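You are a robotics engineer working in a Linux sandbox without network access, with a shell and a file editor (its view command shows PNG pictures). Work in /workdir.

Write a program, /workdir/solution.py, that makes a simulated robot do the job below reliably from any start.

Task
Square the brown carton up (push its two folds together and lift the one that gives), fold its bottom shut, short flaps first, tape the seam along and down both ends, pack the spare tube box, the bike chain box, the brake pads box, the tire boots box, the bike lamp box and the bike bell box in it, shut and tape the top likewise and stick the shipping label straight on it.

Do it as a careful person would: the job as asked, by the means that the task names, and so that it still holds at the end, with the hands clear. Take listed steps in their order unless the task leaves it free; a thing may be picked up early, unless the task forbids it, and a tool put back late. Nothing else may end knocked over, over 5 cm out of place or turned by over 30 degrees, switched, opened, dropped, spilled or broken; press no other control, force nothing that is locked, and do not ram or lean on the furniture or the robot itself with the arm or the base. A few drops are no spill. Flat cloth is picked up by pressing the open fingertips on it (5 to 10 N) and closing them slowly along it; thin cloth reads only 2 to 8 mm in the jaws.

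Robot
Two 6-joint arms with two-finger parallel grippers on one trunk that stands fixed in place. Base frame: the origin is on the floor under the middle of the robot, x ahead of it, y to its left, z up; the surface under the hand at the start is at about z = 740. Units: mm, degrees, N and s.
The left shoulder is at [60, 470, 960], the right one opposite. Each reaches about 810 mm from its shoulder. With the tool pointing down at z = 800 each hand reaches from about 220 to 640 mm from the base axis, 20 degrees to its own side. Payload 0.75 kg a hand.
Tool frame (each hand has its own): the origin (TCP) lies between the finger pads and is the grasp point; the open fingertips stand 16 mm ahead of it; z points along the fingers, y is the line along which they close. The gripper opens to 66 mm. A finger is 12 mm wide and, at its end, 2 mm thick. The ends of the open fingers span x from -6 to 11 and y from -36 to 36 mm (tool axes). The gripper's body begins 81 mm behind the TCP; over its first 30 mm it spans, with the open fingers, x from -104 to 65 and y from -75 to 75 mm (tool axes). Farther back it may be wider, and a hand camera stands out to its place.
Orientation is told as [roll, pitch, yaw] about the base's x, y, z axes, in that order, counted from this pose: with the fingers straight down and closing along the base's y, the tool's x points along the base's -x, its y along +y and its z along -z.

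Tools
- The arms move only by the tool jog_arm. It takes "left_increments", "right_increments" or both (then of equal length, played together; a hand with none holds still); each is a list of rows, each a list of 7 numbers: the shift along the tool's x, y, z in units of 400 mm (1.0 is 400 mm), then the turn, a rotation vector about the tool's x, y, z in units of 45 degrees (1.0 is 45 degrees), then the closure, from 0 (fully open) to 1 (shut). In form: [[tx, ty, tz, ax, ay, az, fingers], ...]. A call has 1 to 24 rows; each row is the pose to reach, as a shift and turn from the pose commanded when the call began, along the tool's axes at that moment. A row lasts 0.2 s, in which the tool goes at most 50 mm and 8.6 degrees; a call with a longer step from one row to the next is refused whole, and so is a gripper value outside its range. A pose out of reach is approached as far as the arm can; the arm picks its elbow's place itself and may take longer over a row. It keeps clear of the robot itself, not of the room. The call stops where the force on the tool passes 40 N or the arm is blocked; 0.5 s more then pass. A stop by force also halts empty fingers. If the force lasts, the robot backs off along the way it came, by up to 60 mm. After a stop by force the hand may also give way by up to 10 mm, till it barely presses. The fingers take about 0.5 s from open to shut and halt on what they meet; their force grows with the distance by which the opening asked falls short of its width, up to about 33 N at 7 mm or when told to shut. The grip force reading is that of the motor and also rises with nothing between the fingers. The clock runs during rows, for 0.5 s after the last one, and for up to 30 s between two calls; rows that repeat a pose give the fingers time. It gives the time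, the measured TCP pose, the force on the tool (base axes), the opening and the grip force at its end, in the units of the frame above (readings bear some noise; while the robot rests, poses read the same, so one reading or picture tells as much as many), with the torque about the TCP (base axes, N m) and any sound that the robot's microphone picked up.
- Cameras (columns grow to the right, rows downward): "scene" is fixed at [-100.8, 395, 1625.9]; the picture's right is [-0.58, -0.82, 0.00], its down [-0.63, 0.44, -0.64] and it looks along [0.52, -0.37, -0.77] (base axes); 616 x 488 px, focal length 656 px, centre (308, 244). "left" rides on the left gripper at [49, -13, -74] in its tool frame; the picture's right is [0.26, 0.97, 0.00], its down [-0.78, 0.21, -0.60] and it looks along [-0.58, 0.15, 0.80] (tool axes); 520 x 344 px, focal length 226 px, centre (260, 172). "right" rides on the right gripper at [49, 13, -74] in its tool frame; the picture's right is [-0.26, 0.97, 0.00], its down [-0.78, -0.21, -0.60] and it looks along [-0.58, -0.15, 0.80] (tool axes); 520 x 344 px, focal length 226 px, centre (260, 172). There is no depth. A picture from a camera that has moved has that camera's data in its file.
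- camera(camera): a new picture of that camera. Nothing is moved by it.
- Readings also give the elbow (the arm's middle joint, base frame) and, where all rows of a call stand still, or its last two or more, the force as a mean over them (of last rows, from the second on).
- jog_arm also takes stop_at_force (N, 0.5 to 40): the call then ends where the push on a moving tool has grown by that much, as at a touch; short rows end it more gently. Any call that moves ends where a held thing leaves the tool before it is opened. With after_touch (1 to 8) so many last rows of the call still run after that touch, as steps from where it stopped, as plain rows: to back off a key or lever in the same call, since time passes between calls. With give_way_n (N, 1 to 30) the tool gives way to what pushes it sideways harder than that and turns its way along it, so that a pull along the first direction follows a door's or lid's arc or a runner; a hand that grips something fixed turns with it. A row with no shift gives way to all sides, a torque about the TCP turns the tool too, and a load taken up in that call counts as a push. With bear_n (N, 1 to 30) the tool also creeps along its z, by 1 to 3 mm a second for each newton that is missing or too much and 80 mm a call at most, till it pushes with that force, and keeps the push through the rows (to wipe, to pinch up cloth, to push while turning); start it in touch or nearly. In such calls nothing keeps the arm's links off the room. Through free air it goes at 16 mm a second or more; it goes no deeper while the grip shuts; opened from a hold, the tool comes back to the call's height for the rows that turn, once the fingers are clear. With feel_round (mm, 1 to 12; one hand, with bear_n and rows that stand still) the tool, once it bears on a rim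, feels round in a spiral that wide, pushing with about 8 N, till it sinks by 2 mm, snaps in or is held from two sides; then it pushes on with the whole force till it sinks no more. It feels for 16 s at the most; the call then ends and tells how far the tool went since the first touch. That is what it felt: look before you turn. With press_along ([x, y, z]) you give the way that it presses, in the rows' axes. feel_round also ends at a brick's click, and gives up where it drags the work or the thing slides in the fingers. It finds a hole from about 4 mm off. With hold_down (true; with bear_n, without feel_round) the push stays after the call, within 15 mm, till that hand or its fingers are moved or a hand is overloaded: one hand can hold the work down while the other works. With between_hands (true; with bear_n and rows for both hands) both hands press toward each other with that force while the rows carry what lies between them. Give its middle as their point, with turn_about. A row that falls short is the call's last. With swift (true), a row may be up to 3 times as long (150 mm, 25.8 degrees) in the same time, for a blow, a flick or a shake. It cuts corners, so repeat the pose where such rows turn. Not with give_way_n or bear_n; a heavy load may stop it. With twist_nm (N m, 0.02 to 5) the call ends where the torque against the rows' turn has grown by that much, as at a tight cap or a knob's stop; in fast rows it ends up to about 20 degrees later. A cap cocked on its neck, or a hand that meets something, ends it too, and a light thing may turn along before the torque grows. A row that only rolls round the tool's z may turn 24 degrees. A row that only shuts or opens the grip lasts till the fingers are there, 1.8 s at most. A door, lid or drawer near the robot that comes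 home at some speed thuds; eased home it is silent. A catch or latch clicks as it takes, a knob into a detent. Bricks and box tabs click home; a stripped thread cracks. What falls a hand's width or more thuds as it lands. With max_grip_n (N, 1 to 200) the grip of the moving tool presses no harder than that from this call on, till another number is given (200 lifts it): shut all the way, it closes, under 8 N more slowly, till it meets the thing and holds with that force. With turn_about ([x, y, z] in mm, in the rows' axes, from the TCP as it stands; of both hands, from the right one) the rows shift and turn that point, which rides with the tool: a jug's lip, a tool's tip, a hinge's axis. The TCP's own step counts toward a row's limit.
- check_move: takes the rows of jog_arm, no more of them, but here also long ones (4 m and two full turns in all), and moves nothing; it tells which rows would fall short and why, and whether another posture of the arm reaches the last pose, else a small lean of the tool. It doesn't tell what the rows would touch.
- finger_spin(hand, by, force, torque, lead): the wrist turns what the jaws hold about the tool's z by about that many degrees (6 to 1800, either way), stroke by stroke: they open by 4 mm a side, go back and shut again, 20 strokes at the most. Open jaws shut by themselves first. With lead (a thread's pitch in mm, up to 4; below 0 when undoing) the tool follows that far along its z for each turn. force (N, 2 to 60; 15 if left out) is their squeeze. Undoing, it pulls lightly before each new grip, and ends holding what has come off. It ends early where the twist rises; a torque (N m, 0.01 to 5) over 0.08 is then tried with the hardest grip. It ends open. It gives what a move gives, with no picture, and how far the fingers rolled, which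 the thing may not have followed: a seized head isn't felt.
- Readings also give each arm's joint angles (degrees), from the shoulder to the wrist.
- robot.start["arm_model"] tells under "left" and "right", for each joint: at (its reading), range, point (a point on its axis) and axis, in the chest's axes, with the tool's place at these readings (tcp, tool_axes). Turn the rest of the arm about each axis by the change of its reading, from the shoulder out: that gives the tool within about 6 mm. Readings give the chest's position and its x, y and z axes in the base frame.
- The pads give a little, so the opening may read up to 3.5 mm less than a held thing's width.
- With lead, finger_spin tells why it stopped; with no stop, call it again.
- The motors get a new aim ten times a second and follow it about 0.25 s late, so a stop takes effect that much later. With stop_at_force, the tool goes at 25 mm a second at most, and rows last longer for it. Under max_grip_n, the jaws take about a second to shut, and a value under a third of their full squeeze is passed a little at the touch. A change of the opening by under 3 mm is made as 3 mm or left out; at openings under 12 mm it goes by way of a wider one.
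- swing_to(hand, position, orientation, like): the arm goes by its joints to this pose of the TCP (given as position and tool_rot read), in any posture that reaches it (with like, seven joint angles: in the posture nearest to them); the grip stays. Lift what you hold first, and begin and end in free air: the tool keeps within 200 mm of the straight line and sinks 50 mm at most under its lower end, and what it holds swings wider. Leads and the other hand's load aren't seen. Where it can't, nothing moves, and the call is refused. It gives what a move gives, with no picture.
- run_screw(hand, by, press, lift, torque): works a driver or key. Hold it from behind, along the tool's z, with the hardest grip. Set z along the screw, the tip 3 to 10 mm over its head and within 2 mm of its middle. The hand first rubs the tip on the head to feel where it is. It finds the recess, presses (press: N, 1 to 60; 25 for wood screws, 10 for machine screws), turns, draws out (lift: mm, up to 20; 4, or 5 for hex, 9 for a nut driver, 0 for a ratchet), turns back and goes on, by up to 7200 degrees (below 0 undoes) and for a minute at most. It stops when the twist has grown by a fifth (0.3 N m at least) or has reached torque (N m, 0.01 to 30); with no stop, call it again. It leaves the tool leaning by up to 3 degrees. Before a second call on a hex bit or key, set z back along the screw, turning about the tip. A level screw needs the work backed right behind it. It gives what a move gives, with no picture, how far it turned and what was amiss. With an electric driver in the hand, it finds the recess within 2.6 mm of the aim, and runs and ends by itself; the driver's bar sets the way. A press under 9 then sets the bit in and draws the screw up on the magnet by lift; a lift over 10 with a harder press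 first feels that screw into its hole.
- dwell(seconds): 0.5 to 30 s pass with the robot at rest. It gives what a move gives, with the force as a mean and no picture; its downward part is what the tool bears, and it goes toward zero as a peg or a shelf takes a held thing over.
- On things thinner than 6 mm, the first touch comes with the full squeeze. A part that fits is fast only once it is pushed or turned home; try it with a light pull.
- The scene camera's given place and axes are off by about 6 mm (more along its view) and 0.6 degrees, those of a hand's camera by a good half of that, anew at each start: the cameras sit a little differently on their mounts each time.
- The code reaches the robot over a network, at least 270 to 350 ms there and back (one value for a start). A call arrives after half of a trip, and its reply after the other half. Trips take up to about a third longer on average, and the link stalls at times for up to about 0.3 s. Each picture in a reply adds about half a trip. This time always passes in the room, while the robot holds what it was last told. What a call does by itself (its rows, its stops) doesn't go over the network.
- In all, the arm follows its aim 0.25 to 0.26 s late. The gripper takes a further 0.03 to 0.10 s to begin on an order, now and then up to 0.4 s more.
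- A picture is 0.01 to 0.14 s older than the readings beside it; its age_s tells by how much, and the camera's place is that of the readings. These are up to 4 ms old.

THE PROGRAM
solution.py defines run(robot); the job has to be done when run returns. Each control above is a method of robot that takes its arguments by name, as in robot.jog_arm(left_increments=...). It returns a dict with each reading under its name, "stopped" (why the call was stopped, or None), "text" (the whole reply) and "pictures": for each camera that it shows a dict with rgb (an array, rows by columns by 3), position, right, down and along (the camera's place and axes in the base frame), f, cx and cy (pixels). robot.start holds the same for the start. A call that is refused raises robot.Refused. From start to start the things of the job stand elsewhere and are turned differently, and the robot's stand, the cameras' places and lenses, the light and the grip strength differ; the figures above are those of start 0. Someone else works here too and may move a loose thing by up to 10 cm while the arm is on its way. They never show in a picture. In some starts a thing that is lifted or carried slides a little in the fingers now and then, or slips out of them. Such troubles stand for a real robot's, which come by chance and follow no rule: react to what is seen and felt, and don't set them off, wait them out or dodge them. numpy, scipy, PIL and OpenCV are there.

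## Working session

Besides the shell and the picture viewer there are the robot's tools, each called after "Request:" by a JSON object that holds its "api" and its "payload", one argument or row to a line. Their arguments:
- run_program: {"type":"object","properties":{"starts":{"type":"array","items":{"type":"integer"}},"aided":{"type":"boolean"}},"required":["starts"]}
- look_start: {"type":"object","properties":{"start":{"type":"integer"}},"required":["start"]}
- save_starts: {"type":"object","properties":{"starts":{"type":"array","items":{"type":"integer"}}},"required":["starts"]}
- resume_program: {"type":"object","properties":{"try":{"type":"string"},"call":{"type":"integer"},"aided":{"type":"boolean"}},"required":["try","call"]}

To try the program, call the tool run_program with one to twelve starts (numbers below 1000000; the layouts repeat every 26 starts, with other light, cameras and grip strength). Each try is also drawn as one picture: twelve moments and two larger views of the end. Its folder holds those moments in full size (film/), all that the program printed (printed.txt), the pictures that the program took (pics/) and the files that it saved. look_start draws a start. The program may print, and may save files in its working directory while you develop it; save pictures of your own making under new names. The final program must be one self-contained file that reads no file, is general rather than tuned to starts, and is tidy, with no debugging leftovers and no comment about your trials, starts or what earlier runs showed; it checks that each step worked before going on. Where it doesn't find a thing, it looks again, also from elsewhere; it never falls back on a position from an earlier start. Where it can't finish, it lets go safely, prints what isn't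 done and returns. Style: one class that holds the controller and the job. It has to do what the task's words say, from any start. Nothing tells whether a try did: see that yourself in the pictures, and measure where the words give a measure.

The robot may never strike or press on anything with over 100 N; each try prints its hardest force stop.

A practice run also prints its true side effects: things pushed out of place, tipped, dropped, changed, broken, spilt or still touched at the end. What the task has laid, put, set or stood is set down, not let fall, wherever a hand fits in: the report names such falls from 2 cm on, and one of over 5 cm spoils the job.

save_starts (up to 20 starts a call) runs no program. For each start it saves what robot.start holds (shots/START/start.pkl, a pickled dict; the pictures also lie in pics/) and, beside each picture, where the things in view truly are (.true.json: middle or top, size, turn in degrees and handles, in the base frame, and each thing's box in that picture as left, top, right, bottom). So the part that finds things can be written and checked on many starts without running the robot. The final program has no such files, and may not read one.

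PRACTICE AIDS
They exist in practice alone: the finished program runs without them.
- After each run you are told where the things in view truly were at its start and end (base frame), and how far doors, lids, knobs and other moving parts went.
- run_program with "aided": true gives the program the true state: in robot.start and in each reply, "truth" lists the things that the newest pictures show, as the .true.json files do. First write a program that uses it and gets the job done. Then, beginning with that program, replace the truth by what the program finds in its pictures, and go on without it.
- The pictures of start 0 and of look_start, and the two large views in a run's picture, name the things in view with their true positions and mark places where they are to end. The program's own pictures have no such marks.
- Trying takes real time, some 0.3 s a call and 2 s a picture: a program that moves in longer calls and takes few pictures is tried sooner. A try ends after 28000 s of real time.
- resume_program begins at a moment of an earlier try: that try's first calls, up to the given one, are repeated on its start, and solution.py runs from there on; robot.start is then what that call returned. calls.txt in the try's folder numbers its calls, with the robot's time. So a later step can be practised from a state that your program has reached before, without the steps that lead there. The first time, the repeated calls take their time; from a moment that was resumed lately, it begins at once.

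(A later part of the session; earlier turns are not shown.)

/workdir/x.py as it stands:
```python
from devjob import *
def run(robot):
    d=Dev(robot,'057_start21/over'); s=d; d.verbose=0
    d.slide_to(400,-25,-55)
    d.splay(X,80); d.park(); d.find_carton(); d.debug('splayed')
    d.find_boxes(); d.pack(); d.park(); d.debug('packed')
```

```bash
cd /workdir && cat src/p3_job.py
```

```text
    # ----------------------------------------------------------------------------------------- handling the carton

    def set_carton(self, carton, short=0, long=0, shut_below=None):
        """Notes the carton's pose and the angles of its upper flaps."""
        self.carton, self.short, self.long = carton, short, long
        if shut_below is not None:
            self.depth = WALL + (4 if shut_below else FLAP)
        self.things['walls'] = wall_blocks(carton, self.depth)
        self.things['short flaps'] = [flap_block(carton, out, short) for out in (Y, -Y)]
        self.things['long flaps'] = [flap_block(carton, out, long) for out in (X, -X)]

    def sides(self, axis):
        """Which of the carton's two sides along this axis each hand takes."""
        left = axis if (self.carton[:3, :3] @ axis)[1] > 0 else -axis
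        return {'left': left, 'right': -left}

    def plan_carry(self, frames, axis, depth):
        plans, carton = {}, [b for name in CARTON for b in self.things[name]]
        for hand, out in self.sides(axis).items():
            ways = {}
            for swing, flip in itertools.product(range(-180, 180, 15), (1, -1)):
                stops = [(frames[0], 35), *((frame, 0) for frame in frames), (frames[-1], 35)]
                grip = on_wall(frames[0], out, depth, swing, flip)
                if grip[2, 2] < 0.1 and distance(place(grip, hand_shape(hand, 0, 25)), carton) > 1:
                    ways[swing, flip] = [on_wall(frame, out, depth, swing, flip, off) for frame, off in stops]
            plans[hand] = self.plan(hand, ways, self.world(*CARTON))
        return plans

    def carry(self, frames, axis, force, depth=WALL / 2):
        """Squeezes the carton between the fingertips along one of its axes and takes it through the frames."""
        plans, sides = self.plan_carry(frames, axis, depth), self.sides(axis)

        def squeeze(frame, newtons):
            return {hand: -newtons * frame[:3, :3] @ out for hand, out in sides.items()}

        self.go(grip={hand: 1 for hand in HANDS})
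        self.both(plans)
        self.go({hand: plan.path[1] for hand, plan in plans.items()}, speed=6)
        self.go(push=squeeze(frames[0], force), rows=3)
        self.go({hand: plan.path[2:-1] for hand, plan in plans.items()}, speed=12, rate=4,
                push=squeeze(frames[-1], force), hold=2)
        self.go(push=squeeze(frames[-1], 0), rows=3)
        self.go({hand: plan.path[-1] for hand, plan in plans.items()}, speed=10)
        self.set_carton(frames[-1], self.short, self.long)

    def slide_to(self, x, y, yaw):
        """Slides the standing carton to a place on the table."""
        while True:
            now = self.carton
            left = wrap(yaw - yaw_of(now), 180)
            part = 1 / math.ceil(abs(left) / 55 + 1e-6)
            goal = turn(shift(now, part * np.array([x - now[0, 3], y - now[1, 3], 0])), np.eye(3), Z)
            goal = turn(goal, rz(part * left), goal[:3, 3])
            frames = [blend(now, goal, u) for u in np.linspace(0, 1, 6)]
            self.carry(frames, Y if abs(frames[2][1, 1]) > 0.7 else X, 4, 40)
            self.find_carton()
            if part == 1:
                return

    def tip_over(self, x, y, depth):
        """Lifts the carton by its ends, at its centre of mass, tips it forward by a quarter turn and sets it down."""
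        now = self.carton
        middle = place(now, -depth * Z)
        corners = shell((-HALF_W, HALF_W), (-HALF_L, HALF_L), (-self.depth, self.rise()), 300)
        about = now[:3, :3] @ self.sides(Y)['left']
        turned = [turn(now, rot(about * angle), middle) for angle in np.linspace(0, 90, 10)]
        sunk = [TABLE - place(frame, corners)[:, 2].min() for frame in turned]
        over = np.array([x, y, middle[2]]) - middle
        frames = [now] + [shift(frame, over * i / 9 + Z * (max(sunk) + 12)) for i, frame in enumerate(turned)]
        self.carry(frames + [shift(turned[-1], over + Z * sunk[-1])], Y, 10, depth)

    def turn_over(self, x, y):
        self.tip_over(x, y, 62)
        self.find_carton()
        self.tip_over(x, y, 62)
        self.set_carton(self.carton @ pose(-WALL * Z, ry(180)), 0, 0, shut_below=True)
        self.find_carton()

    def splay(self, axis, angle):
        """Pinches a pair of flaps by their edges and bends them out till they stay so, to give the hand room."""
        sides, angles, plans = self.sides(axis), np.linspace(0, -angle, 8), {}

        def pinch(out, angle, reach, side, flip):
            return flap_frame(self.carton, out, angle) @ pose([reach, 0, 0], rz(side) @ axes(-X, flip * Y))

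        for hand, out in sides.items():
            marks = [(0, 125), *((a, 70) for a in angles), (-0.6 * angle, 70), (-0.6 * angle, 115)]
            ways = {way: [pinch(out, *mark, *way) for mark in marks]
                    for way in itertools.product((0, -15, 15, -30, 30), (1, -1))}
            plans[hand] = self.plan(hand, ways, self.world('short flaps' if axis is Y else 'long flaps'), 40)
        self.go(grip={hand: 0.4 for hand in HANDS})
        self.both(plans)
        self.go({hand: plan.path[1] for hand, plan in plans.items()}, 8)
        self.go(grip={hand: 1 for hand in HANDS}, hold=4)
        for i in range(2, 9):
            self.go({hand: plan.path[i] for hand, plan in plans.items()}, 6, 3)
        self.wait(30)
        self.go({hand: plan.path[-2] for hand, plan in plans.items()}, 6, 3)
        self.go(grip={hand: 0.4 for hand in HANDS}, hold=3)
        self.go({hand: plan.path[-1] for hand, plan in plans.items()}, 8)
        self.set_carton(self.carton, *((-0.6 * angle, self.long) if axis is Y else (self.short, -0.6 * angle)))

    def rise(self):
        """How far the upper flaps stand over the rim."""
        return max(3, FLAP * cos_sin(min(self.short, self.long))[0])

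    def square_up(self):
        """Pushes the folds together, lifts the right one, and bends the walls past square till they stay square."""
        flat = self.flat
        along = flat[:3, 1]

        def tips(opened, rocked=0, slid=0, tilts=(29, 26), off=0):
            c, s = cos_sin(opened)
            base = flat @ pose([0, -115 - slid, 3.4], rx(rocked))
            return {'left': tip_at(place(base, [0, 232 + off, -3.4]), chisel(-along, tilts[0], -1)),
                    'right': tip_at(place(base, [0, -160 * c - 2 - off, 160 * s + 0.5]), chisel(along, tilts[1], 1))}

        def move(force, *shape, speed=8):
            goal = tips(*shape)
            line = unit(place(goal['left'], TIP) - place(goal['right'], TIP))
            self.go(goal, speed, 3, push={'left': -force * line, 'right': force * line})

        self.go(grip={hand: 1 for hand in HANDS})
        near = tips(2, off=8)
        last = tips(90, 0, 70, (47, 55))
        self.both({hand: self.plan(hand, {0: [shift(near[hand], 90 * Z), near[hand], last[hand]]}, [], least=-10)
                   for hand in HANDS})
        self.go({hand: shift(near[hand], 20 * Z) for hand in HANDS})
        self.go(near, 6)
        self.go(tips(2), 3)
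        for force in (8, 13, 17):
            self.go(tips(2), push={'left': -force * along, 'right': force * along}, rows=3)
            self.go(tips(5), rows=3)
        self.go(tips(14), 4)
        move(8, 25)
        move(6, 45)
        for force, *shape in ((3, 60, 0, 15, (29, 33)), (3, 75, 0, 40, (34, 42)), (3, 85, 0, 70, (45, 48)),
                              (2, 92, 0, 80, (48, 50)), (2, 95, 8, 80, (52, 52)), (2, 100, 18, 70, (55, 55)),
                              (2, 110, 25, 70, (55, 55)), (2, 120, 32, 70, (55, 55)), (2, 130, 38, 70, (55, 55)),
                              (2, 140, 44, 70, (55, 55))):
            move(force, *shape)
        self.wait(30)
        for opened, rocked, tilt in ((125, 28, 55), (110, 13, 55), (100, 4, 51), (90, 0, 47), (75, 0, 47)):
            move(0, opened, rocked, 70, (tilt, 55))
        self.go({'left': [shift(self.aim('left'), 12 * along), shift(self.aim('left'), 30 * along + 100 * Z)],
                 'right': shift(self.aim('right'), -25 * along + 40 * Z)}, 12)
        self.set_carton(flat @ pose([-WALL / 2, -70, HALF_W], axes(-X, Z)), 0, 0, shut_below=False)

    def plan_fold(self, hand, out, marks):
        """marks: the flap's angle, the inner finger's distance from the hinge, the hand's tilt, gap and stand-off."""
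        inward, ways = -self.carton[:3, :3] @ out, {}
        for side, flip in itertools.product((-32, -24, -16, -8, 0, 8, 16, 24, 32), (1, -1)):
            ways[side, flip] = []
            for angle, reach, tilt, gap, off in marks:
                flap, R = flap_frame(self.carton, out, angle), chisel(inward, tilt, flip) @ ry(side)
                T = touching(place(flap, [reach, 0, 1.5]), flap[:3, 2], R, off)
                ways[side, flip].append(T @ pose([0, -flip * gap / 2, 0]))
        return self.plan(hand, ways, self.world('walls', 'short flaps', *(['long flaps'] if out[0] else [])))

    def fold(self, axis, last):
        """Folds a pair of flaps in and holds them; the short ones go far in, so that they stay under the long ones.

        While the creases are stiff the hands are open: their lower fingers keep the carton between them.
        """
        short = axis is Y
        first = min(self.short if short else self.long, 30)
        marks = [(first, 70, 68 - first / 2, 64, off) for off in (45, 4)]
        marks += [(angle, 70, 68 - angle / 2 - 2, 64, 0) for angle in (10, 20, 32, 45) if angle > first]
        shut = len(marks)
        for angle in (*range(45, last - 4, 15), last):
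            reach = np.interp(angle, [60, 120], [68, 38])
            marks.append((angle, reach, np.interp(angle, [45, 90, 130, 160], [43, 30, 12, -8]) if short else 45, 0, 0))
        sides = self.sides(axis)
        plans = {hand: self.plan_fold(hand, out, marks) for hand, out in sides.items()}
        self.go(grip={hand: 0 for hand in HANDS})
        self.both(plans)
        self.go({hand: plan.path[1] for hand, plan in plans.items()}, 10)
        for i, (angle, reach, *_) in enumerate(marks[2:], 2):
            force = 1000 * np.interp(angle, [10, 30, 60], [0.25, 0.25, 0.2]) / reach
            if i == shut:
                self.go(grip={hand: 1 for hand in HANDS})
            self.go({hand: plan.path[i] for hand, plan in plans.items()}, 6,
                    push={hand: -force * flap_frame(self.carton, out, angle)[:3, 2] for hand, out in sides.items()})
        self.debug('held')
        self.wait(30)
        self.go({hand: plan.path[-2:shut - 1:-1] for hand, plan in plans.items()}, 8,
                push={hand: np.zeros(3) for hand in HANDS})
        self.go({hand: self.aim(hand) @ pose([0, 0, -70]) for hand in HANDS}, 15)
        self.set_carton(self.carton, 100, self.long if short else 50)

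    # ------------------------------------------------------------------------------------------------- packing

    def set_box(self, name, box):
        self.boxes[name], self.things[name] = box, [block(box, [0, 0, 0], BOXES[name])]

    def plan_box(self, name, goal, over):
        """The grip that suits both the box where it lies and its goal: the plans for taking it and setting it down."""
        length, width, height = BOXES[name]
        blocks, options = self.world(name, 'table'), []
        for lean, along in itertools.product((0, 8, 14, 20, 26, 35, 45), (0, length / 10, length / 5)):
            c, s = cos_sin(lean)
            grip = tip_at([along + 4 * c, 0, height / 2 - min(height - 9, 20)], axes([s, 0, -c], -X))
            grips = {end: self.boxes[name] @ pose([0, 0, 0], rz(end)) @ grip for end in (0, 180)}
            try:
                put = self.plan('left', {0: [shift(goal @ grip, over * Z), goal @ grip]}, blocks, width + 8, 12)
                take = self.plan('left', {end: [shift(T, 90 * Z), T] for end, T in grips.items()}, blocks, 66, 12)
            except RuntimeError:
                continue
            options.append((min(put.score, take.score) - along / 3, take, put))
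        if not options:
            raise RuntimeError(f'there is no way to move the {name}')
        return max(options, key=lambda option: option[0])

    def move_box(self, name, goal, over):
        length, width, height = BOXES[name]
        arm, (_, take, put) = self.arms['left'], self.plan_box(name, goal, over)
        self.go(grip={'left': 0})
        self.travel('left', take.q)
        self.go({'left': shift(take.path[1], 35 * Z)}, 20)
        self.go({'left': take.path[1]}, 6, hold=1)
        self.go(grip={'left': 1}, hold=7, max_grip_n=12)
        held = inv(take.path[1]) @ self.boxes[name]
        arm.cargo, arm.load = place(held, shell(*np.outer(BOXES[name], [-0.5, 0.5]), 20)), (0.12, held[:3, 3])
        del self.things[name]
        self.go({'left': take.path[0]}, 12)
        self.travel('left', put.q)
        self.go({'left': shift(put.path[1], 25 * Z)}, 12)
        self.go({'left': put.path[1]}, 4, hold=1)
        self.debug('down')
        arm.cargo = arm.load = None
        self.go(grip={'left': 1 - (width + 8) / 66}, hold=4, max_grip_n=200)
        self.go({'left': shift(put.path[1], 30 * Z)}, 6)
        self.go({'left': put.path[0]}, 20)

    def pack(self):
        inside = self.carton @ pose([0, 0, 0], rz(0 if self.sides(X)['right'][0] > 0 else 180))
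        for name, (x, y, floor) in STOWAGE.items():
            _, width, height = BOXES[name]
            tilt = 25 * np.sign(y)
            c, s = cos_sin(abs(tilt))
            goal = inside @ pose([x, y, floor + 3 + height / 2 * c + width / 2 * s], rx(tilt))
            self.move_box(name, goal, 85 - floor)
            self.set_box(name, inside @ pose([x, y, floor + height / 2]))
            self.check_box(name)

    # -------------------------------------------------------------------------------------------------- taping

    def gun_postures(self, gun):
        """The right arm's postures high over, just over and on the handle of the gun as it lies."""
        for skew in (0, -3, 3, -6, 6, -10, 10):
            for q in inverse('right', gun @ gun_grip(40, GRIP_X, GRIP_Z, skew)):
                above = [nudged('right', q, by * Z - back * gun[:3, 0]) for by, back in ((170, 10), (60, 15))]
                if spare_range(np.array(above + [q]) - self.arms['right'].offset) > 5:
                    return above + [q]
        raise RuntimeError('the tape gun is out of reach')

    def take_gun(self):
        """Grips the gun's handle close to the roll, so that its end comes to rest under the hand, and lifts it."""
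        high, over, on = self.gun_postures(self.gun)
        self.go(grip={'right': 0.15})
        self.travel('right', high)
        self.bend('right', over, 3)
        self.bend('right', on, 1)
        self.go(grip={'right': 1}, hold=5)
        self.hold_gun(inv(gun_grip(50, GRIP_X - 2, GRIP_Z - 4)))
        del self.things['gun']
        self.bend('right', over, 1)
        self.bend('right', high, 2)

    def put_gun_back(self):
        high, over, on = self.gun_postures(self.gun_home)
        self.travel('right', high)
        self.bend('right', over, 2)
        self.bend('right', on, 0.8)
        self.hold_gun(None)
        self.go(grip={'right': 0.15}, hold=5)
        self.bend('right', over, 1.5)
        self.bend('right', high, 3)
        self.things['gun'] = gun_blocks(self.gun_home)

    def hold_gun(self, held):
        """Notes the gun's pose in the right hand's frame."""
        arm, self.held = self.arms['right'], held
        if held is None:
            arm.load, arm.contact, arm.cargo = None, TIP, None
            return
        arm.load, arm.contact = (0.3, place(held, [10, 0, 0])), place(held, ROLLER)
        arm.cargo = np.vstack([place(T, shell(*np.c_[-half, half], 20)) for T, half in gun_blocks(held)])

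    def press_top(self, ways, force, gap):
        """The left hand bears on the long flaps, by the best of the ways."""
        plan = self.plan('left', ways, self.world(*CARTON) + self.other_arm('left'), gap)
        self.go(grip={'left': 0 if gap else 1})
        self.travel('left', plan.q)
        self.go({'left': plan.path[1:]}, 8)
        self.go(push={'left': -force * Z}, rows=3)
        return plan.path[0]

    def tape(self):
        """Lays one strip up the far end, along the seam and down the near end, and cuts it there."""
        top = shift(self.carton if self.carton[1, 1] > 0 else self.carton @ pose([0, 0, 0], rz(180)), 1.5 * Z)
        across, along = top[:3, 0], top[:3, 1]
        end = HALF_L + ROLLER_R

        def hand(y, z, nod):
            return gun_pose(place(top, [0, y, z]), along, nod) @ inv(self.held)

        def roll(marks, forward, down, speed=5):
            self.go({'right': [hand(*mark) for mark in marks]}, speed, 3, push={'right': forward * along - down * Z})

        far, near = 36, -60
        course = [(-end - 45, 60, 5), (-end - 20, -55, far), (-end, -55, far), (-end, 0, far - 6), (-HALF_L, 12, 15),
                  (-20, 12, -20), (HALF_L - 15, 12, -45), (end, -60, near), (end, -60, -25), (end + 30, -50, -25),
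                  (end + 30, 60, -25)]
        plan = self.plan('right', {0: [hand(*mark) for mark in course]}, [], least=-4)
        self.park('left')
        self.travel('right', plan.q)
        self.look_at_gun()
        ways = {tilt: [tip_at(place(top, [0, y, z]), fork(-along, tilt)) for y, z in ((150, 70), (90, 80), (90, 3))]
                for tilt in (25, 35, 45)}
        self.press_top(ways, 14, 66)
        self.set_carton(self.carton, self.short, 90)
        roll(course[1:2], 0, 0, 15)
        roll(course[2:3], 0, 0, 3)
        roll(course[2:3], 10, 0)
        roll([(-end, -25, far)], 10, -2)
        roll([(-end, 2, far - 4)], 10, -2)
        self.debug('far up')
        roll([(-end, 14, far - 10)], 4, -2, 3)
        roll([(-end + 6, 20, 20), (-110, 18, 15)], 0, 0, 3)
        roll([(-110, 12, 10)], 1, 10, 2)
        self.debug('over')
        roll([(-30, 12, -8)], 2, 10)
        self.debug('mid')
        held = self.aim('left')
        self.go({'left': shift(held, 15 * Z)}, 5, push={'left': np.zeros(3)})
        self.go({'left': [shift(held, 50 * along + 25 * Z), shift(held, 100 * along + 60 * Z)]}, 15)
        ways = {(yaw, flip): [touching(place(top, [50, -30, 0]), Z, chisel(rz(yaw) @ -across, 47, flip), off)
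                              for off in (50, 0)] for yaw in (-30, -15, 0, 15, 30) for flip in (1, -1)}
        above = self.press_top(ways, 14, 0)
        self.debug('hold')
        roll([(20, 12, -20)], 2, 11)
        roll([(60, 12, -30)], 2, 11)
        roll([(100, 12, -40)], 1, 12)
        self.debug('edge')
        roll([(HALF_L - 4, 12, -42)], 0, 12, 3)
        roll([(HALF_L - 2, 13, -48)], 0, 0, 1)
        roll([(HALF_L + 4, 15, near)], 0, 0, 3)
        roll([(end + 4, 8, near)], 0, 0, 3)
        roll([(end + 2, -4, near)], 0, 0, 3)
        roll([(end, -5, near)], -9, 0, 1)
        self.debug('round')
        roll([(end, -30, near)], -9, 1)
        roll(course[7:8], -9, 1)
        self.debug('down')
        for nod in (-50, -45, -40, -35, -30, -25):
            roll([(end + max(0, nod + 38) * 0.4, -60, nod)], -5, 0)
        roll(course[9:], 0, 0, 10)
        self.go({'left': above}, 10, push={'left': np.zeros(3)})
```

```bash
cd /workdir && cat devjob.py mock.py last.sh
```

```text
import pickle, os, sys, time, traceback
import job
from job import *
np.set_printoptions(precision=1, suppress=True, linewidth=200)
OFFS={21:{'left':[-1.15,-0.16,-0.11,2.59,1.3,3.33],'right':[-1.53,-0.29,0.52,3.99,-0.42,-3.84]},
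      22:{'left':[-0.62,0.06,-0.26,-1.25,2.87,-0.75],'right':[-0.26,-0.12,-0.01,-0.72,1.18,2.84]},
      23:{'left':[-0.28,-0.19,0.19,-0.29,0.67,-1.9],'right':[-0.75,0.1,0.14,3.22,-0.68,5.45]}}
I4=np.eye(4)
def W21():
    W={'board':[block(I4,[740,20,850],[70,340,230])],'feeder':[block(I4,[505,-500,778],[140,120,76])],'gun':gun_blocks(pose([439,-351,769],rz(10)))}
    for n,(x,y) in zip(BOXES,((535,345),(525,240),(410,350),(405,245),(305,345),(305,240))):
        W[n]=[block(I4,[x,y,740+BOXES[n][2]/2],BOXES[n])]
    return W
SKIP=('robot','reading','logf','truth','n','verbose')
class Dev(Packer):
    def __init__(s,robot,state=None):
        s.logf=open('log.txt','a'); s.n=0; s.truth={}; s.verbose=1
        if 'left_position' not in robot.start: robot.start=robot.dwell(seconds=.5); s.n=1
        super().__init__(robot); s.note(robot.start)
        if state:
            st=pickle.load(open('/workdir/runs/'+state+'.pkl','rb')); s.n+=st.pop('calls'); s.__dict__.update(st); s.log('resumed',state)
    def known(s,st=21):
        for h in HANDS: s.arms[h].offset=np.array(OFFS[st][h]); s.arms[h].q=s.joints(h)+s.arms[h].offset
        s.things.update(W21()); s.flat=pose([405,35,740]); s.gun=s.gun_home=pose([439,-351,769],rz(10))
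    def log(s,*a): print(*a,file=s.logf,flush=True)
    def save(s,name):
        pickle.dump(dict({k:v for k,v in s.__dict__.items() if k not in SKIP},calls=s.n),open(name+'.pkl','wb')); s.log('SAVED',name,'call',s.n)
    def note(s,r):
        for t in r.get('truth',[]): s.truth[t['name']]=t
    def call(s,name,**k):
        s.n+=1
        try: r=super().call(name,**k)
        except s.robot.Refused as e: s.log('  refused',name,e); raise
        s.note(r)
        if r.get('heard') and name!='jog_arm': s.log('  heard',name,r['heard'])
        if name=='camera':
            cam=k['camera']; pickle.dump(dict(pic=r['pictures'][cam],r={k:v for k,v in s.reading.items() if k not in('pictures','truth')},truth=r.get('truth'),cam=cam,tag=getattr(s,'tag','')),open('shot_%03d_%s.pkl'%(s.n,cam),'wb'))
        return r
    def status(s,h):
        if h=='right' and s.held is not None and s.carton is not None:
            return 'roller[%d %d %d]'%tuple(np.round(place(inv(s.carton)@s.where(h)@s.held,ROLLER)-1.5*Z))+'g%.1f'%s.gap(h)+' T%.2f'%norm(s.reading['right_ft_torque'])
        A,C=s.where(h),s.aim(h); f=lambda v:' '.join('%d'%round(x) for x in v)
        return '%s[%s]e[%s]F[%s]'%(h[0],f(place(A,TIP)),f(A[:3,3]-C[:3,3]),f(s.reading[h+'_wrist_force']))+('g%.0f'%s.gap(h) if 1<s.gap(h)<64 else '')
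    def send(s,steps,options):
        k=len(s.sounds)
        try: return super().send(steps,options)
        finally:
            if s.verbose: s.log('#%d'%s.n,*[s.status(h) for h in steps],*s.sounds[k:])
    def plan(s,hand,ways,blocks,gap=0,bare=25,**k):
        p=super().plan(hand,ways,blocks,gap,bare,**k)
        if sys._getframe(1).f_code.co_name in ('plan_box',): return p
        A=trace(hand,dense(p.path),p.q)
        named={n:[b for b in B if any(b is c for c in blocks)] for n,B in s.things.items()}
        worst=min([(round(s.room(hand,q,B,gap,bare)),n,i) for n,B in named.items() if B for i,q in enumerate(A)]+[(99,)])
        s.log('  plan',hand[0],p.key,'%.0f ease %.0f'%(p.score,ease(A)),*worst,p.q.astype(int)); return p
    def plan_box(s,name,goal,over):
        r=super().plan_box(name,goal,over); G=inv(s.boxes[name])@r[1].path[1]
        s.log('  box',name,'score %.0f take %.0f put %.0f lean %.0f'%(r[0],r[1].score,r[2].score,np.degrees(np.arccos(-G[2,2]))),place(G,TIP),r[1].q.astype(int),r[2].q.astype(int)); return r
    def angles(s):
        return ' '.join('%s=%d'%(''.join(w[0] if w!='back' else 'k' for w in n.split()[2:]),t['now']) for n,t in sorted(s.truth.items()) if 'now' in t)
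    def see(s,tag='',cam='scene',*what):
        s.truth={}; s.tag=tag; s.call('camera',camera=cam); s.tag=''
        c=s.true_carton()
        g=s.truth.get('red tape gun'); G=s.held is not None and s.where('right')@s.held
        s.log('  see',s.n,tag,s.angles() if s.held is None else ' '.join(a for a in s.angles().split() if 'f' in a and a[0] in 'kf'),'' if c is None else 'off %s %.1f'%(c[1],c[2]),*(['gun',G[:3,:3].T@(g['centre']-G[:3,3]),g['tilt']] if g and s.held is not None else []),*[(n,s.truth[n]['centre'],s.truth[n]['yaw'],s.truth[n]['tilt']) for n in s.truth if any(w in n for w in what)])
    def true_carton(s,S=None):
        S=s.carton if S is None else S
        P=np.array([t['pivot'] if 'flap' in n else t['centre'] for n,t in s.truth.items() if n.startswith('brown carton') and 'inside' not in n])
        if S is None or len(P)<3: return None
        M=np.array([o*(81.5 if o[0] else 116.5)+Z*z for o in (X,-X,Y,-Y) for z in ((0,-50.5,-101) if o[0] else (-3.5,-50.5,-97.5))]); c=place(S,-50.5*Z)
        f=lambda x:turn(shift(S,[x[0],x[1],x[3]]),rz(x[2]),c+[x[0],x[1],0])
        def res(x):
            D=P[:,None]-place(f(x),M); return D[np.arange(len(P)),norm(D,axis=2).argmin(1)].ravel()
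        r=min((least_squares(res,[0,0,a,0]) for a in (0,-25,25)),key=lambda r:r.cost); return f(r.x),r.x,np.sqrt(np.mean(r.fun**2))
    def find_carton(s):
        s.see('find')
        if s.true_carton() is None: s.park(); s.see('find')
        T,x,_=s.true_carton(); s.set_carton(shift(T,-x[3]*Z),s.short,s.long)
    def debug(s,tag): s.see(tag,'scene'); s.save(tag.replace(' ','_'))
    def true_gun(s):
        t=s.truth.get('red tape gun')
        return t and np.array(t['centre'])
    def gun_error(s):
        if s.true_gun() is not None and s.held is not None:
            G=s.where('right')@s.held; s.log('   gun centre off (gun axes)',G[:3,:3].T@(s.true_gun()-G[:3,3]))
    def fix_gun(s):
        s.see('','scene','gun'); G=s.where('right')@s.held; t=s.truth['red tape gun']
        f=lambda a:np.degrees(np.arccos((G[:3,:3]@ry(a))[2,2]))-t['tilt']; a=least_squares(lambda a:f(a[0]),[0.]).x[0]
        e=G[:3,:3].T@(s.true_gun()-G[:3,3]); s.log('   fix gun',e,a); s.hold_gun(s.held@pose(e*[1,0,1],ry(a)))
    def look_at_gun(s): s.fix_gun()
    def find_boxes(s):
        s.see('boxes'); s.boxes={}
        for n in BOXES: t=s.truth[n]; s.set_box(n,pose(t['centre'],rz(t['yaw'])))
    def check_box(s,n):
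        s.see('packed','left')
        for m in BOXES:
            t=s.truth.get(m)
            if t and t['centre'][1]<170: s.log('     ',m,place(inv(s.boxes[m]),t['centre']),round(wrap(t['yaw']-yaw_of(s.boxes[m]),180)),t['tilt'],t['foot_top_z'])
    def look_at_gun0(s):
        s.debug('gun'); s.see('gun','right')
class Mock(Dev):
    def debug(s,tag): pass
    def fix_gun(s): s.hold_gun(inv(gun_grip(51,-42,-8)))
    def __init__(s):
        class R: Refused=KeyError; start=pickle.load(open('/workdir/shots/21/start.pkl','rb'))
        s.logf=sys.stdout; s.n=0; s.sounds=[]; s.truth={}; s.verbose=0; Packer.__init__(s,R); s.known()
    def call(s,name,**k): s.n+=1; return {'stopped':None}
    def where(s,h): return s.aim(h)
    def gap(s,h): return 66*(1-s.arms[h].grip)
    def see(s,*a): pass
    def true_gun(s): return (s.where("right")@s.held)[:3,3]
    def save(s,n): s.log('--',n,s.n)
    def find_carton(s): pass
    def check_box(s,n): pass
    def find_boxes(s):
        s.boxes={}
        for n,y in zip(BOXES,(-4,3,5,-6,-86,-95)): s.set_box(n,s.things[n][0][0]@pose([0,0,0],rz(y)))
import x,devjob
class M(devjob.Mock):
    def __init__(s,robot,state=None):
        super().__init__()
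        if state: st=devjob.pickle.load(open('/workdir/runs/'+state+'.pkl','rb')); st.pop('calls'); s.__dict__.update(st)
    def known(s,st=21):
        if 'board' not in s.things: super().known(st)
x.Dev=M; x.run(None)
#!/bin/bash
# usage: last.sh [cols scale] : log + montage of the pictures of the newest run
R=$(ls -d runs/*_* | sort | tail -1); echo $R; cat $R/log.txt | grep -v '^  shot' | cut -c1-${W:-260}; grep -A9 Traceback $R/printed.txt | tail -n 6
python3 - "$R" "${1:-4}" "${2:-0.85}" "${3:-}" <<'P'
import sys,glob,pickle,cv2,numpy as np
R,cols,sc=sys.argv[1],int(sys.argv[2]),float(sys.argv[3]); ims=[]
for f in sorted(glob.glob(R+'/shot_*.pkl')):
    S=pickle.load(open(f,'rb')); im=S['pic']['rgb'][:,:,::-1].copy()
    if S['cam']!='scene': im=im[::-1,::-1].copy()
    elif sys.argv[4]:
        x0,y0,x1,y1=map(int,sys.argv[4].split(',')); im=im[y0:y1,x0:x1]; im=cv2.resize(im,(520,int(520*im.shape[0]/im.shape[1])),interpolation=cv2.INTER_CUBIC)
    else: im=cv2.resize(im,(520,412),interpolation=cv2.INTER_AREA)
    im=cv2.resize(im,None,fx=sc,fy=sc,interpolation=cv2.INTER_CUBIC if sc>1 else cv2.INTER_AREA)
    cv2.putText(im,f.split('_')[-2]+' '+S['tag'],(3,14),0,0.5,(0,255,255),1); ims.append(im)
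if ims:
    H=max(i.shape[0] for i in ims);W=max(i.shape[1] for i in ims)
    ims=[cv2.copyMakeBorder(i,0,H-i.shape[0],0,W-i.shape[1],0) for i in ims]
    while len(ims)%cols: ims.append(np.zeros_like(ims[0]))
    cv2.imwrite('v/a.png',np.vstack([np.hstack(ims[i:i+cols]) for i in range(0,len(ims),cols)]))
P
```

Request:
{"api": "resume_program", "payload": {
  "try": "runs/057_start21",
  "call": 241,
  "aided": true
}}

```text
start 21: the program crashed; ended at 561 s after 13 calls; force stops 0; side effects: none; picture: runs/059_start21/film.png
truly, at the start (base frame, mm): brown carton middle [405.0, 35.0, 742.0], turned -90.0 degrees; spare tube box middle [535.0, 345.0, 760.0], turned -4.0 degrees; brown carton inside top [360.0, 35.0, 823.0], turned -90.0 degrees; bike chain box middle [525.0, 240.0, 752.0], turned 3.0 degrees; brake pads box middle [410.0, 350.0, 751.0], turned 5.0 degrees; tire boots box middle [405.0, 245.0, 751.0], turned -6.0 degrees; bike lamp box middle [305.0, 345.0, 757.0], turned -86.0 degrees; bike bell box middle [305.0, 240.0, 759.0], turned -95.0 degrees; shipping label middle [490.0, -500.0, 815.0], turned -90.0 degrees; brown carton back bottom flap middle [314.0, -125.0, 751.0], turned to 0.0 degrees (shut 90.0, open 0.0); brown carton back wall middle [405.0, -125.0, 751.0], turned to 178.0 degrees (shut 90.0, open 0.0); brown carton front bottom flap middle [314.0, 35.0, 742.0], turned to 0.0 degrees (shut 90.0, open 0.0); brown carton left bottom flap middle [318.0, 70.0, 748.0], turned to 0.0 degrees (shut 90.0, open 0.0); brown carton back top flap middle [496.0, -125.0, 751.0], turned to 0.0 degrees (shut 90.0, open 0.0); brown carton left wall middle [405.0, 70.0, 748.0], turned to 2.0 degrees (shut 90.0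, open 0.0); brown carton front top flap middle [496.0, 35.0, 742.0], turned to 0.0 degrees (shut 90.0, open 0.0)
truly, at the end (base frame, mm): brown carton middle [448.0, -94.0, 792.0], turned -146.0 degrees; spare tube box middle [535.0, 345.0, 760.0], turned -4.0 degrees; bike chain box middle [525.0, 240.0, 752.0], turned 3.0 degrees; tire boots box middle [405.0, 246.0, 751.0], turned -5.0 degrees; bike lamp box middle [305.0, 345.0, 757.0], turned -86.0 degrees; bike bell box middle [305.0, 240.0, 759.0], turned -95.0 degrees; shipping label middle [490.0, -500.0, 815.0], turned -90.0 degrees; brown carton right wall middle [304.0, -94.0, 792.0], turned to 88.7 degrees (shut 90.0, open 0.0); brown carton left wall middle [497.0, 39.0, 792.0], turned to 88.7 degrees (shut 90.0, open 0.0); brown carton right top flap middle [304.0, -94.0, 880.0], turned to -0.0 degrees (shut 90.0, open 0.0); brown carton left top flap middle [497.0, 39.0, 880.0], turned to -0.0 degrees (shut 90.0, open 0.0); brown carton right bottom flap middle [337.0, -70.0, 751.0], turned to 98.0 degrees (shut 90.0, open 0.0); brown carton left bottom flap middle [464.0, 15.0, 750.0], turned to 96.4 degrees (shut 90.0, open 0.0); brown carton back wall middle [353.0, 39.0, 792.0], turned to 91.3 degrees (shut 90.0, open 0.0); brown carton front bottom flap middle [425.0, -61.0, 742.0], turned to 90.5 degrees (shut 90.0, open 0.0); brown carton front top flap middle [448.0, -93.0, 884.0], turned to 1.2 degrees (shut 90.0, open 0.0)
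truly, parts that move: brown carton back bottom flap turns from 90 (shut) to 0 (open) degrees: 0 at the start, 0 to 90.6 on the way, 90.6 at the end; brown carton back wall turns from 90 (shut) to 0 (open) degrees: 178 at the start, 91.3 to 178 on the way, 91.3 at the end; brown carton front bottom flap turns from 90 (shut) to 0 (open) degrees: 0 at the start, 0 to 90.5 on the way, 90.5 at the end; brown carton left bottom flap turns from 90 (shut) to 0 (open) degrees: 0 at the start, 0 to 96.4 on the way, 96.4 at the end; brown carton back top flap turns from 90 (shut) to 0 (open) degrees: 0 at the start, 0 to 0.8 on the way, 0.8 at the end; brown carton left wall turns from 90 (shut) to 0 (open) degrees: 2 at the start, 2 to 88.7 on the way, 88.7 at the end; brown carton front top flap turns from 90 (shut) to 0 (open) degrees: 0 at the start, 0 to 1.2 on the way, 1.2 at the end; brown carton right wall turns from 90 (shut) to 0 (open) degrees: 88.7 at the start, 88.7 to 88.7 on the way, 88.7 at the end
Traceback (most recent call last):
  File "/workdir/x.py", line 4, in run
    d.slide_to(400,-25,-55)
    ~~~~~~~~~~^^^^^^^^^^^^^
  File "/workdir/job.py", line 625, in slide_to
    self.carry(frames, Y if abs(frames[2][1, 1]) > 0.7 else X, 4, 40)
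    ~~~~~~~~~~^^^^^^^^^^^^^^^^^^^^^^^^^^^^^^^^^^^^^^^^^^^^^^^^^^^^^^^
  File "/workdir/job.py", line 613, in carry
    self.go({hand: plan.path[-1] for hand, plan in plans.items()}, speed=10)
    ~~~~~~~^^^^^^^^^^^^^^^^^^^^^^^^^^^^^^^^^^^^^^^^^^^^^^^^^^^^^^^^^^^^^^^^^
  File "/workdir/job.py", line 402, in go
    return self.follow({h: trace(h, p, self.arms[h].q) for h, p in poses.items()}, push, grip, hold, options)
           ~~~~~~~~~~~^^^^^^^^^^^^^^^^^^^^^^^^^^^^^^^^^^^^^^^^^^^^^^^^^^^^^^^^^^^^^^^^^^^^^^^^^^^^^^^^^^^^^^^
  File "/workdir/job.py", line 415, in follow
    if self.send({h: s[:24] for h, s in steps.items()}, options):
       ~~~~~~~~~^^^^^^^^^^^^^^^^^^^^^^^^^^^^^^^^^^^^^^^^^^^^^^^^
  File "/workdir/devjob.py", line 46, in send
    try: return super().send(steps,options)
                ~~~~~~~~~~~~^^^^^^^^^^^^^^^
  File "/workdir/job.py", line 448, in send
    raise RuntimeError(f"a move was cut short ({reply['stopped'] or 'out of reach'})")
RuntimeError: a move was cut short (out of reach)
```

```bash
cd /workdir && ./last.sh 4 0.8
```

```text
runs/059_start21
resumed 057_start21/over
  plan l (60, 1) 1 ease 2 10 bike bell box 0 [ 39  33 133 -11 -55  24]
  plan r (45, 1) -0 ease 18 0 platform 7 [  18   44   90 -123  -78    9]
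  File "/workdir/x.py", line 4, in run
    d.slide_to(400,-25,-55)
    ~~~~~~~~~~^^^^^^^^^^^^^
  File "/workdir/job.py", line 625, in slide_to
    self.carry(frames, Y if abs(frames[2][1, 1]) > 0.7 else X, 4, 40)
```

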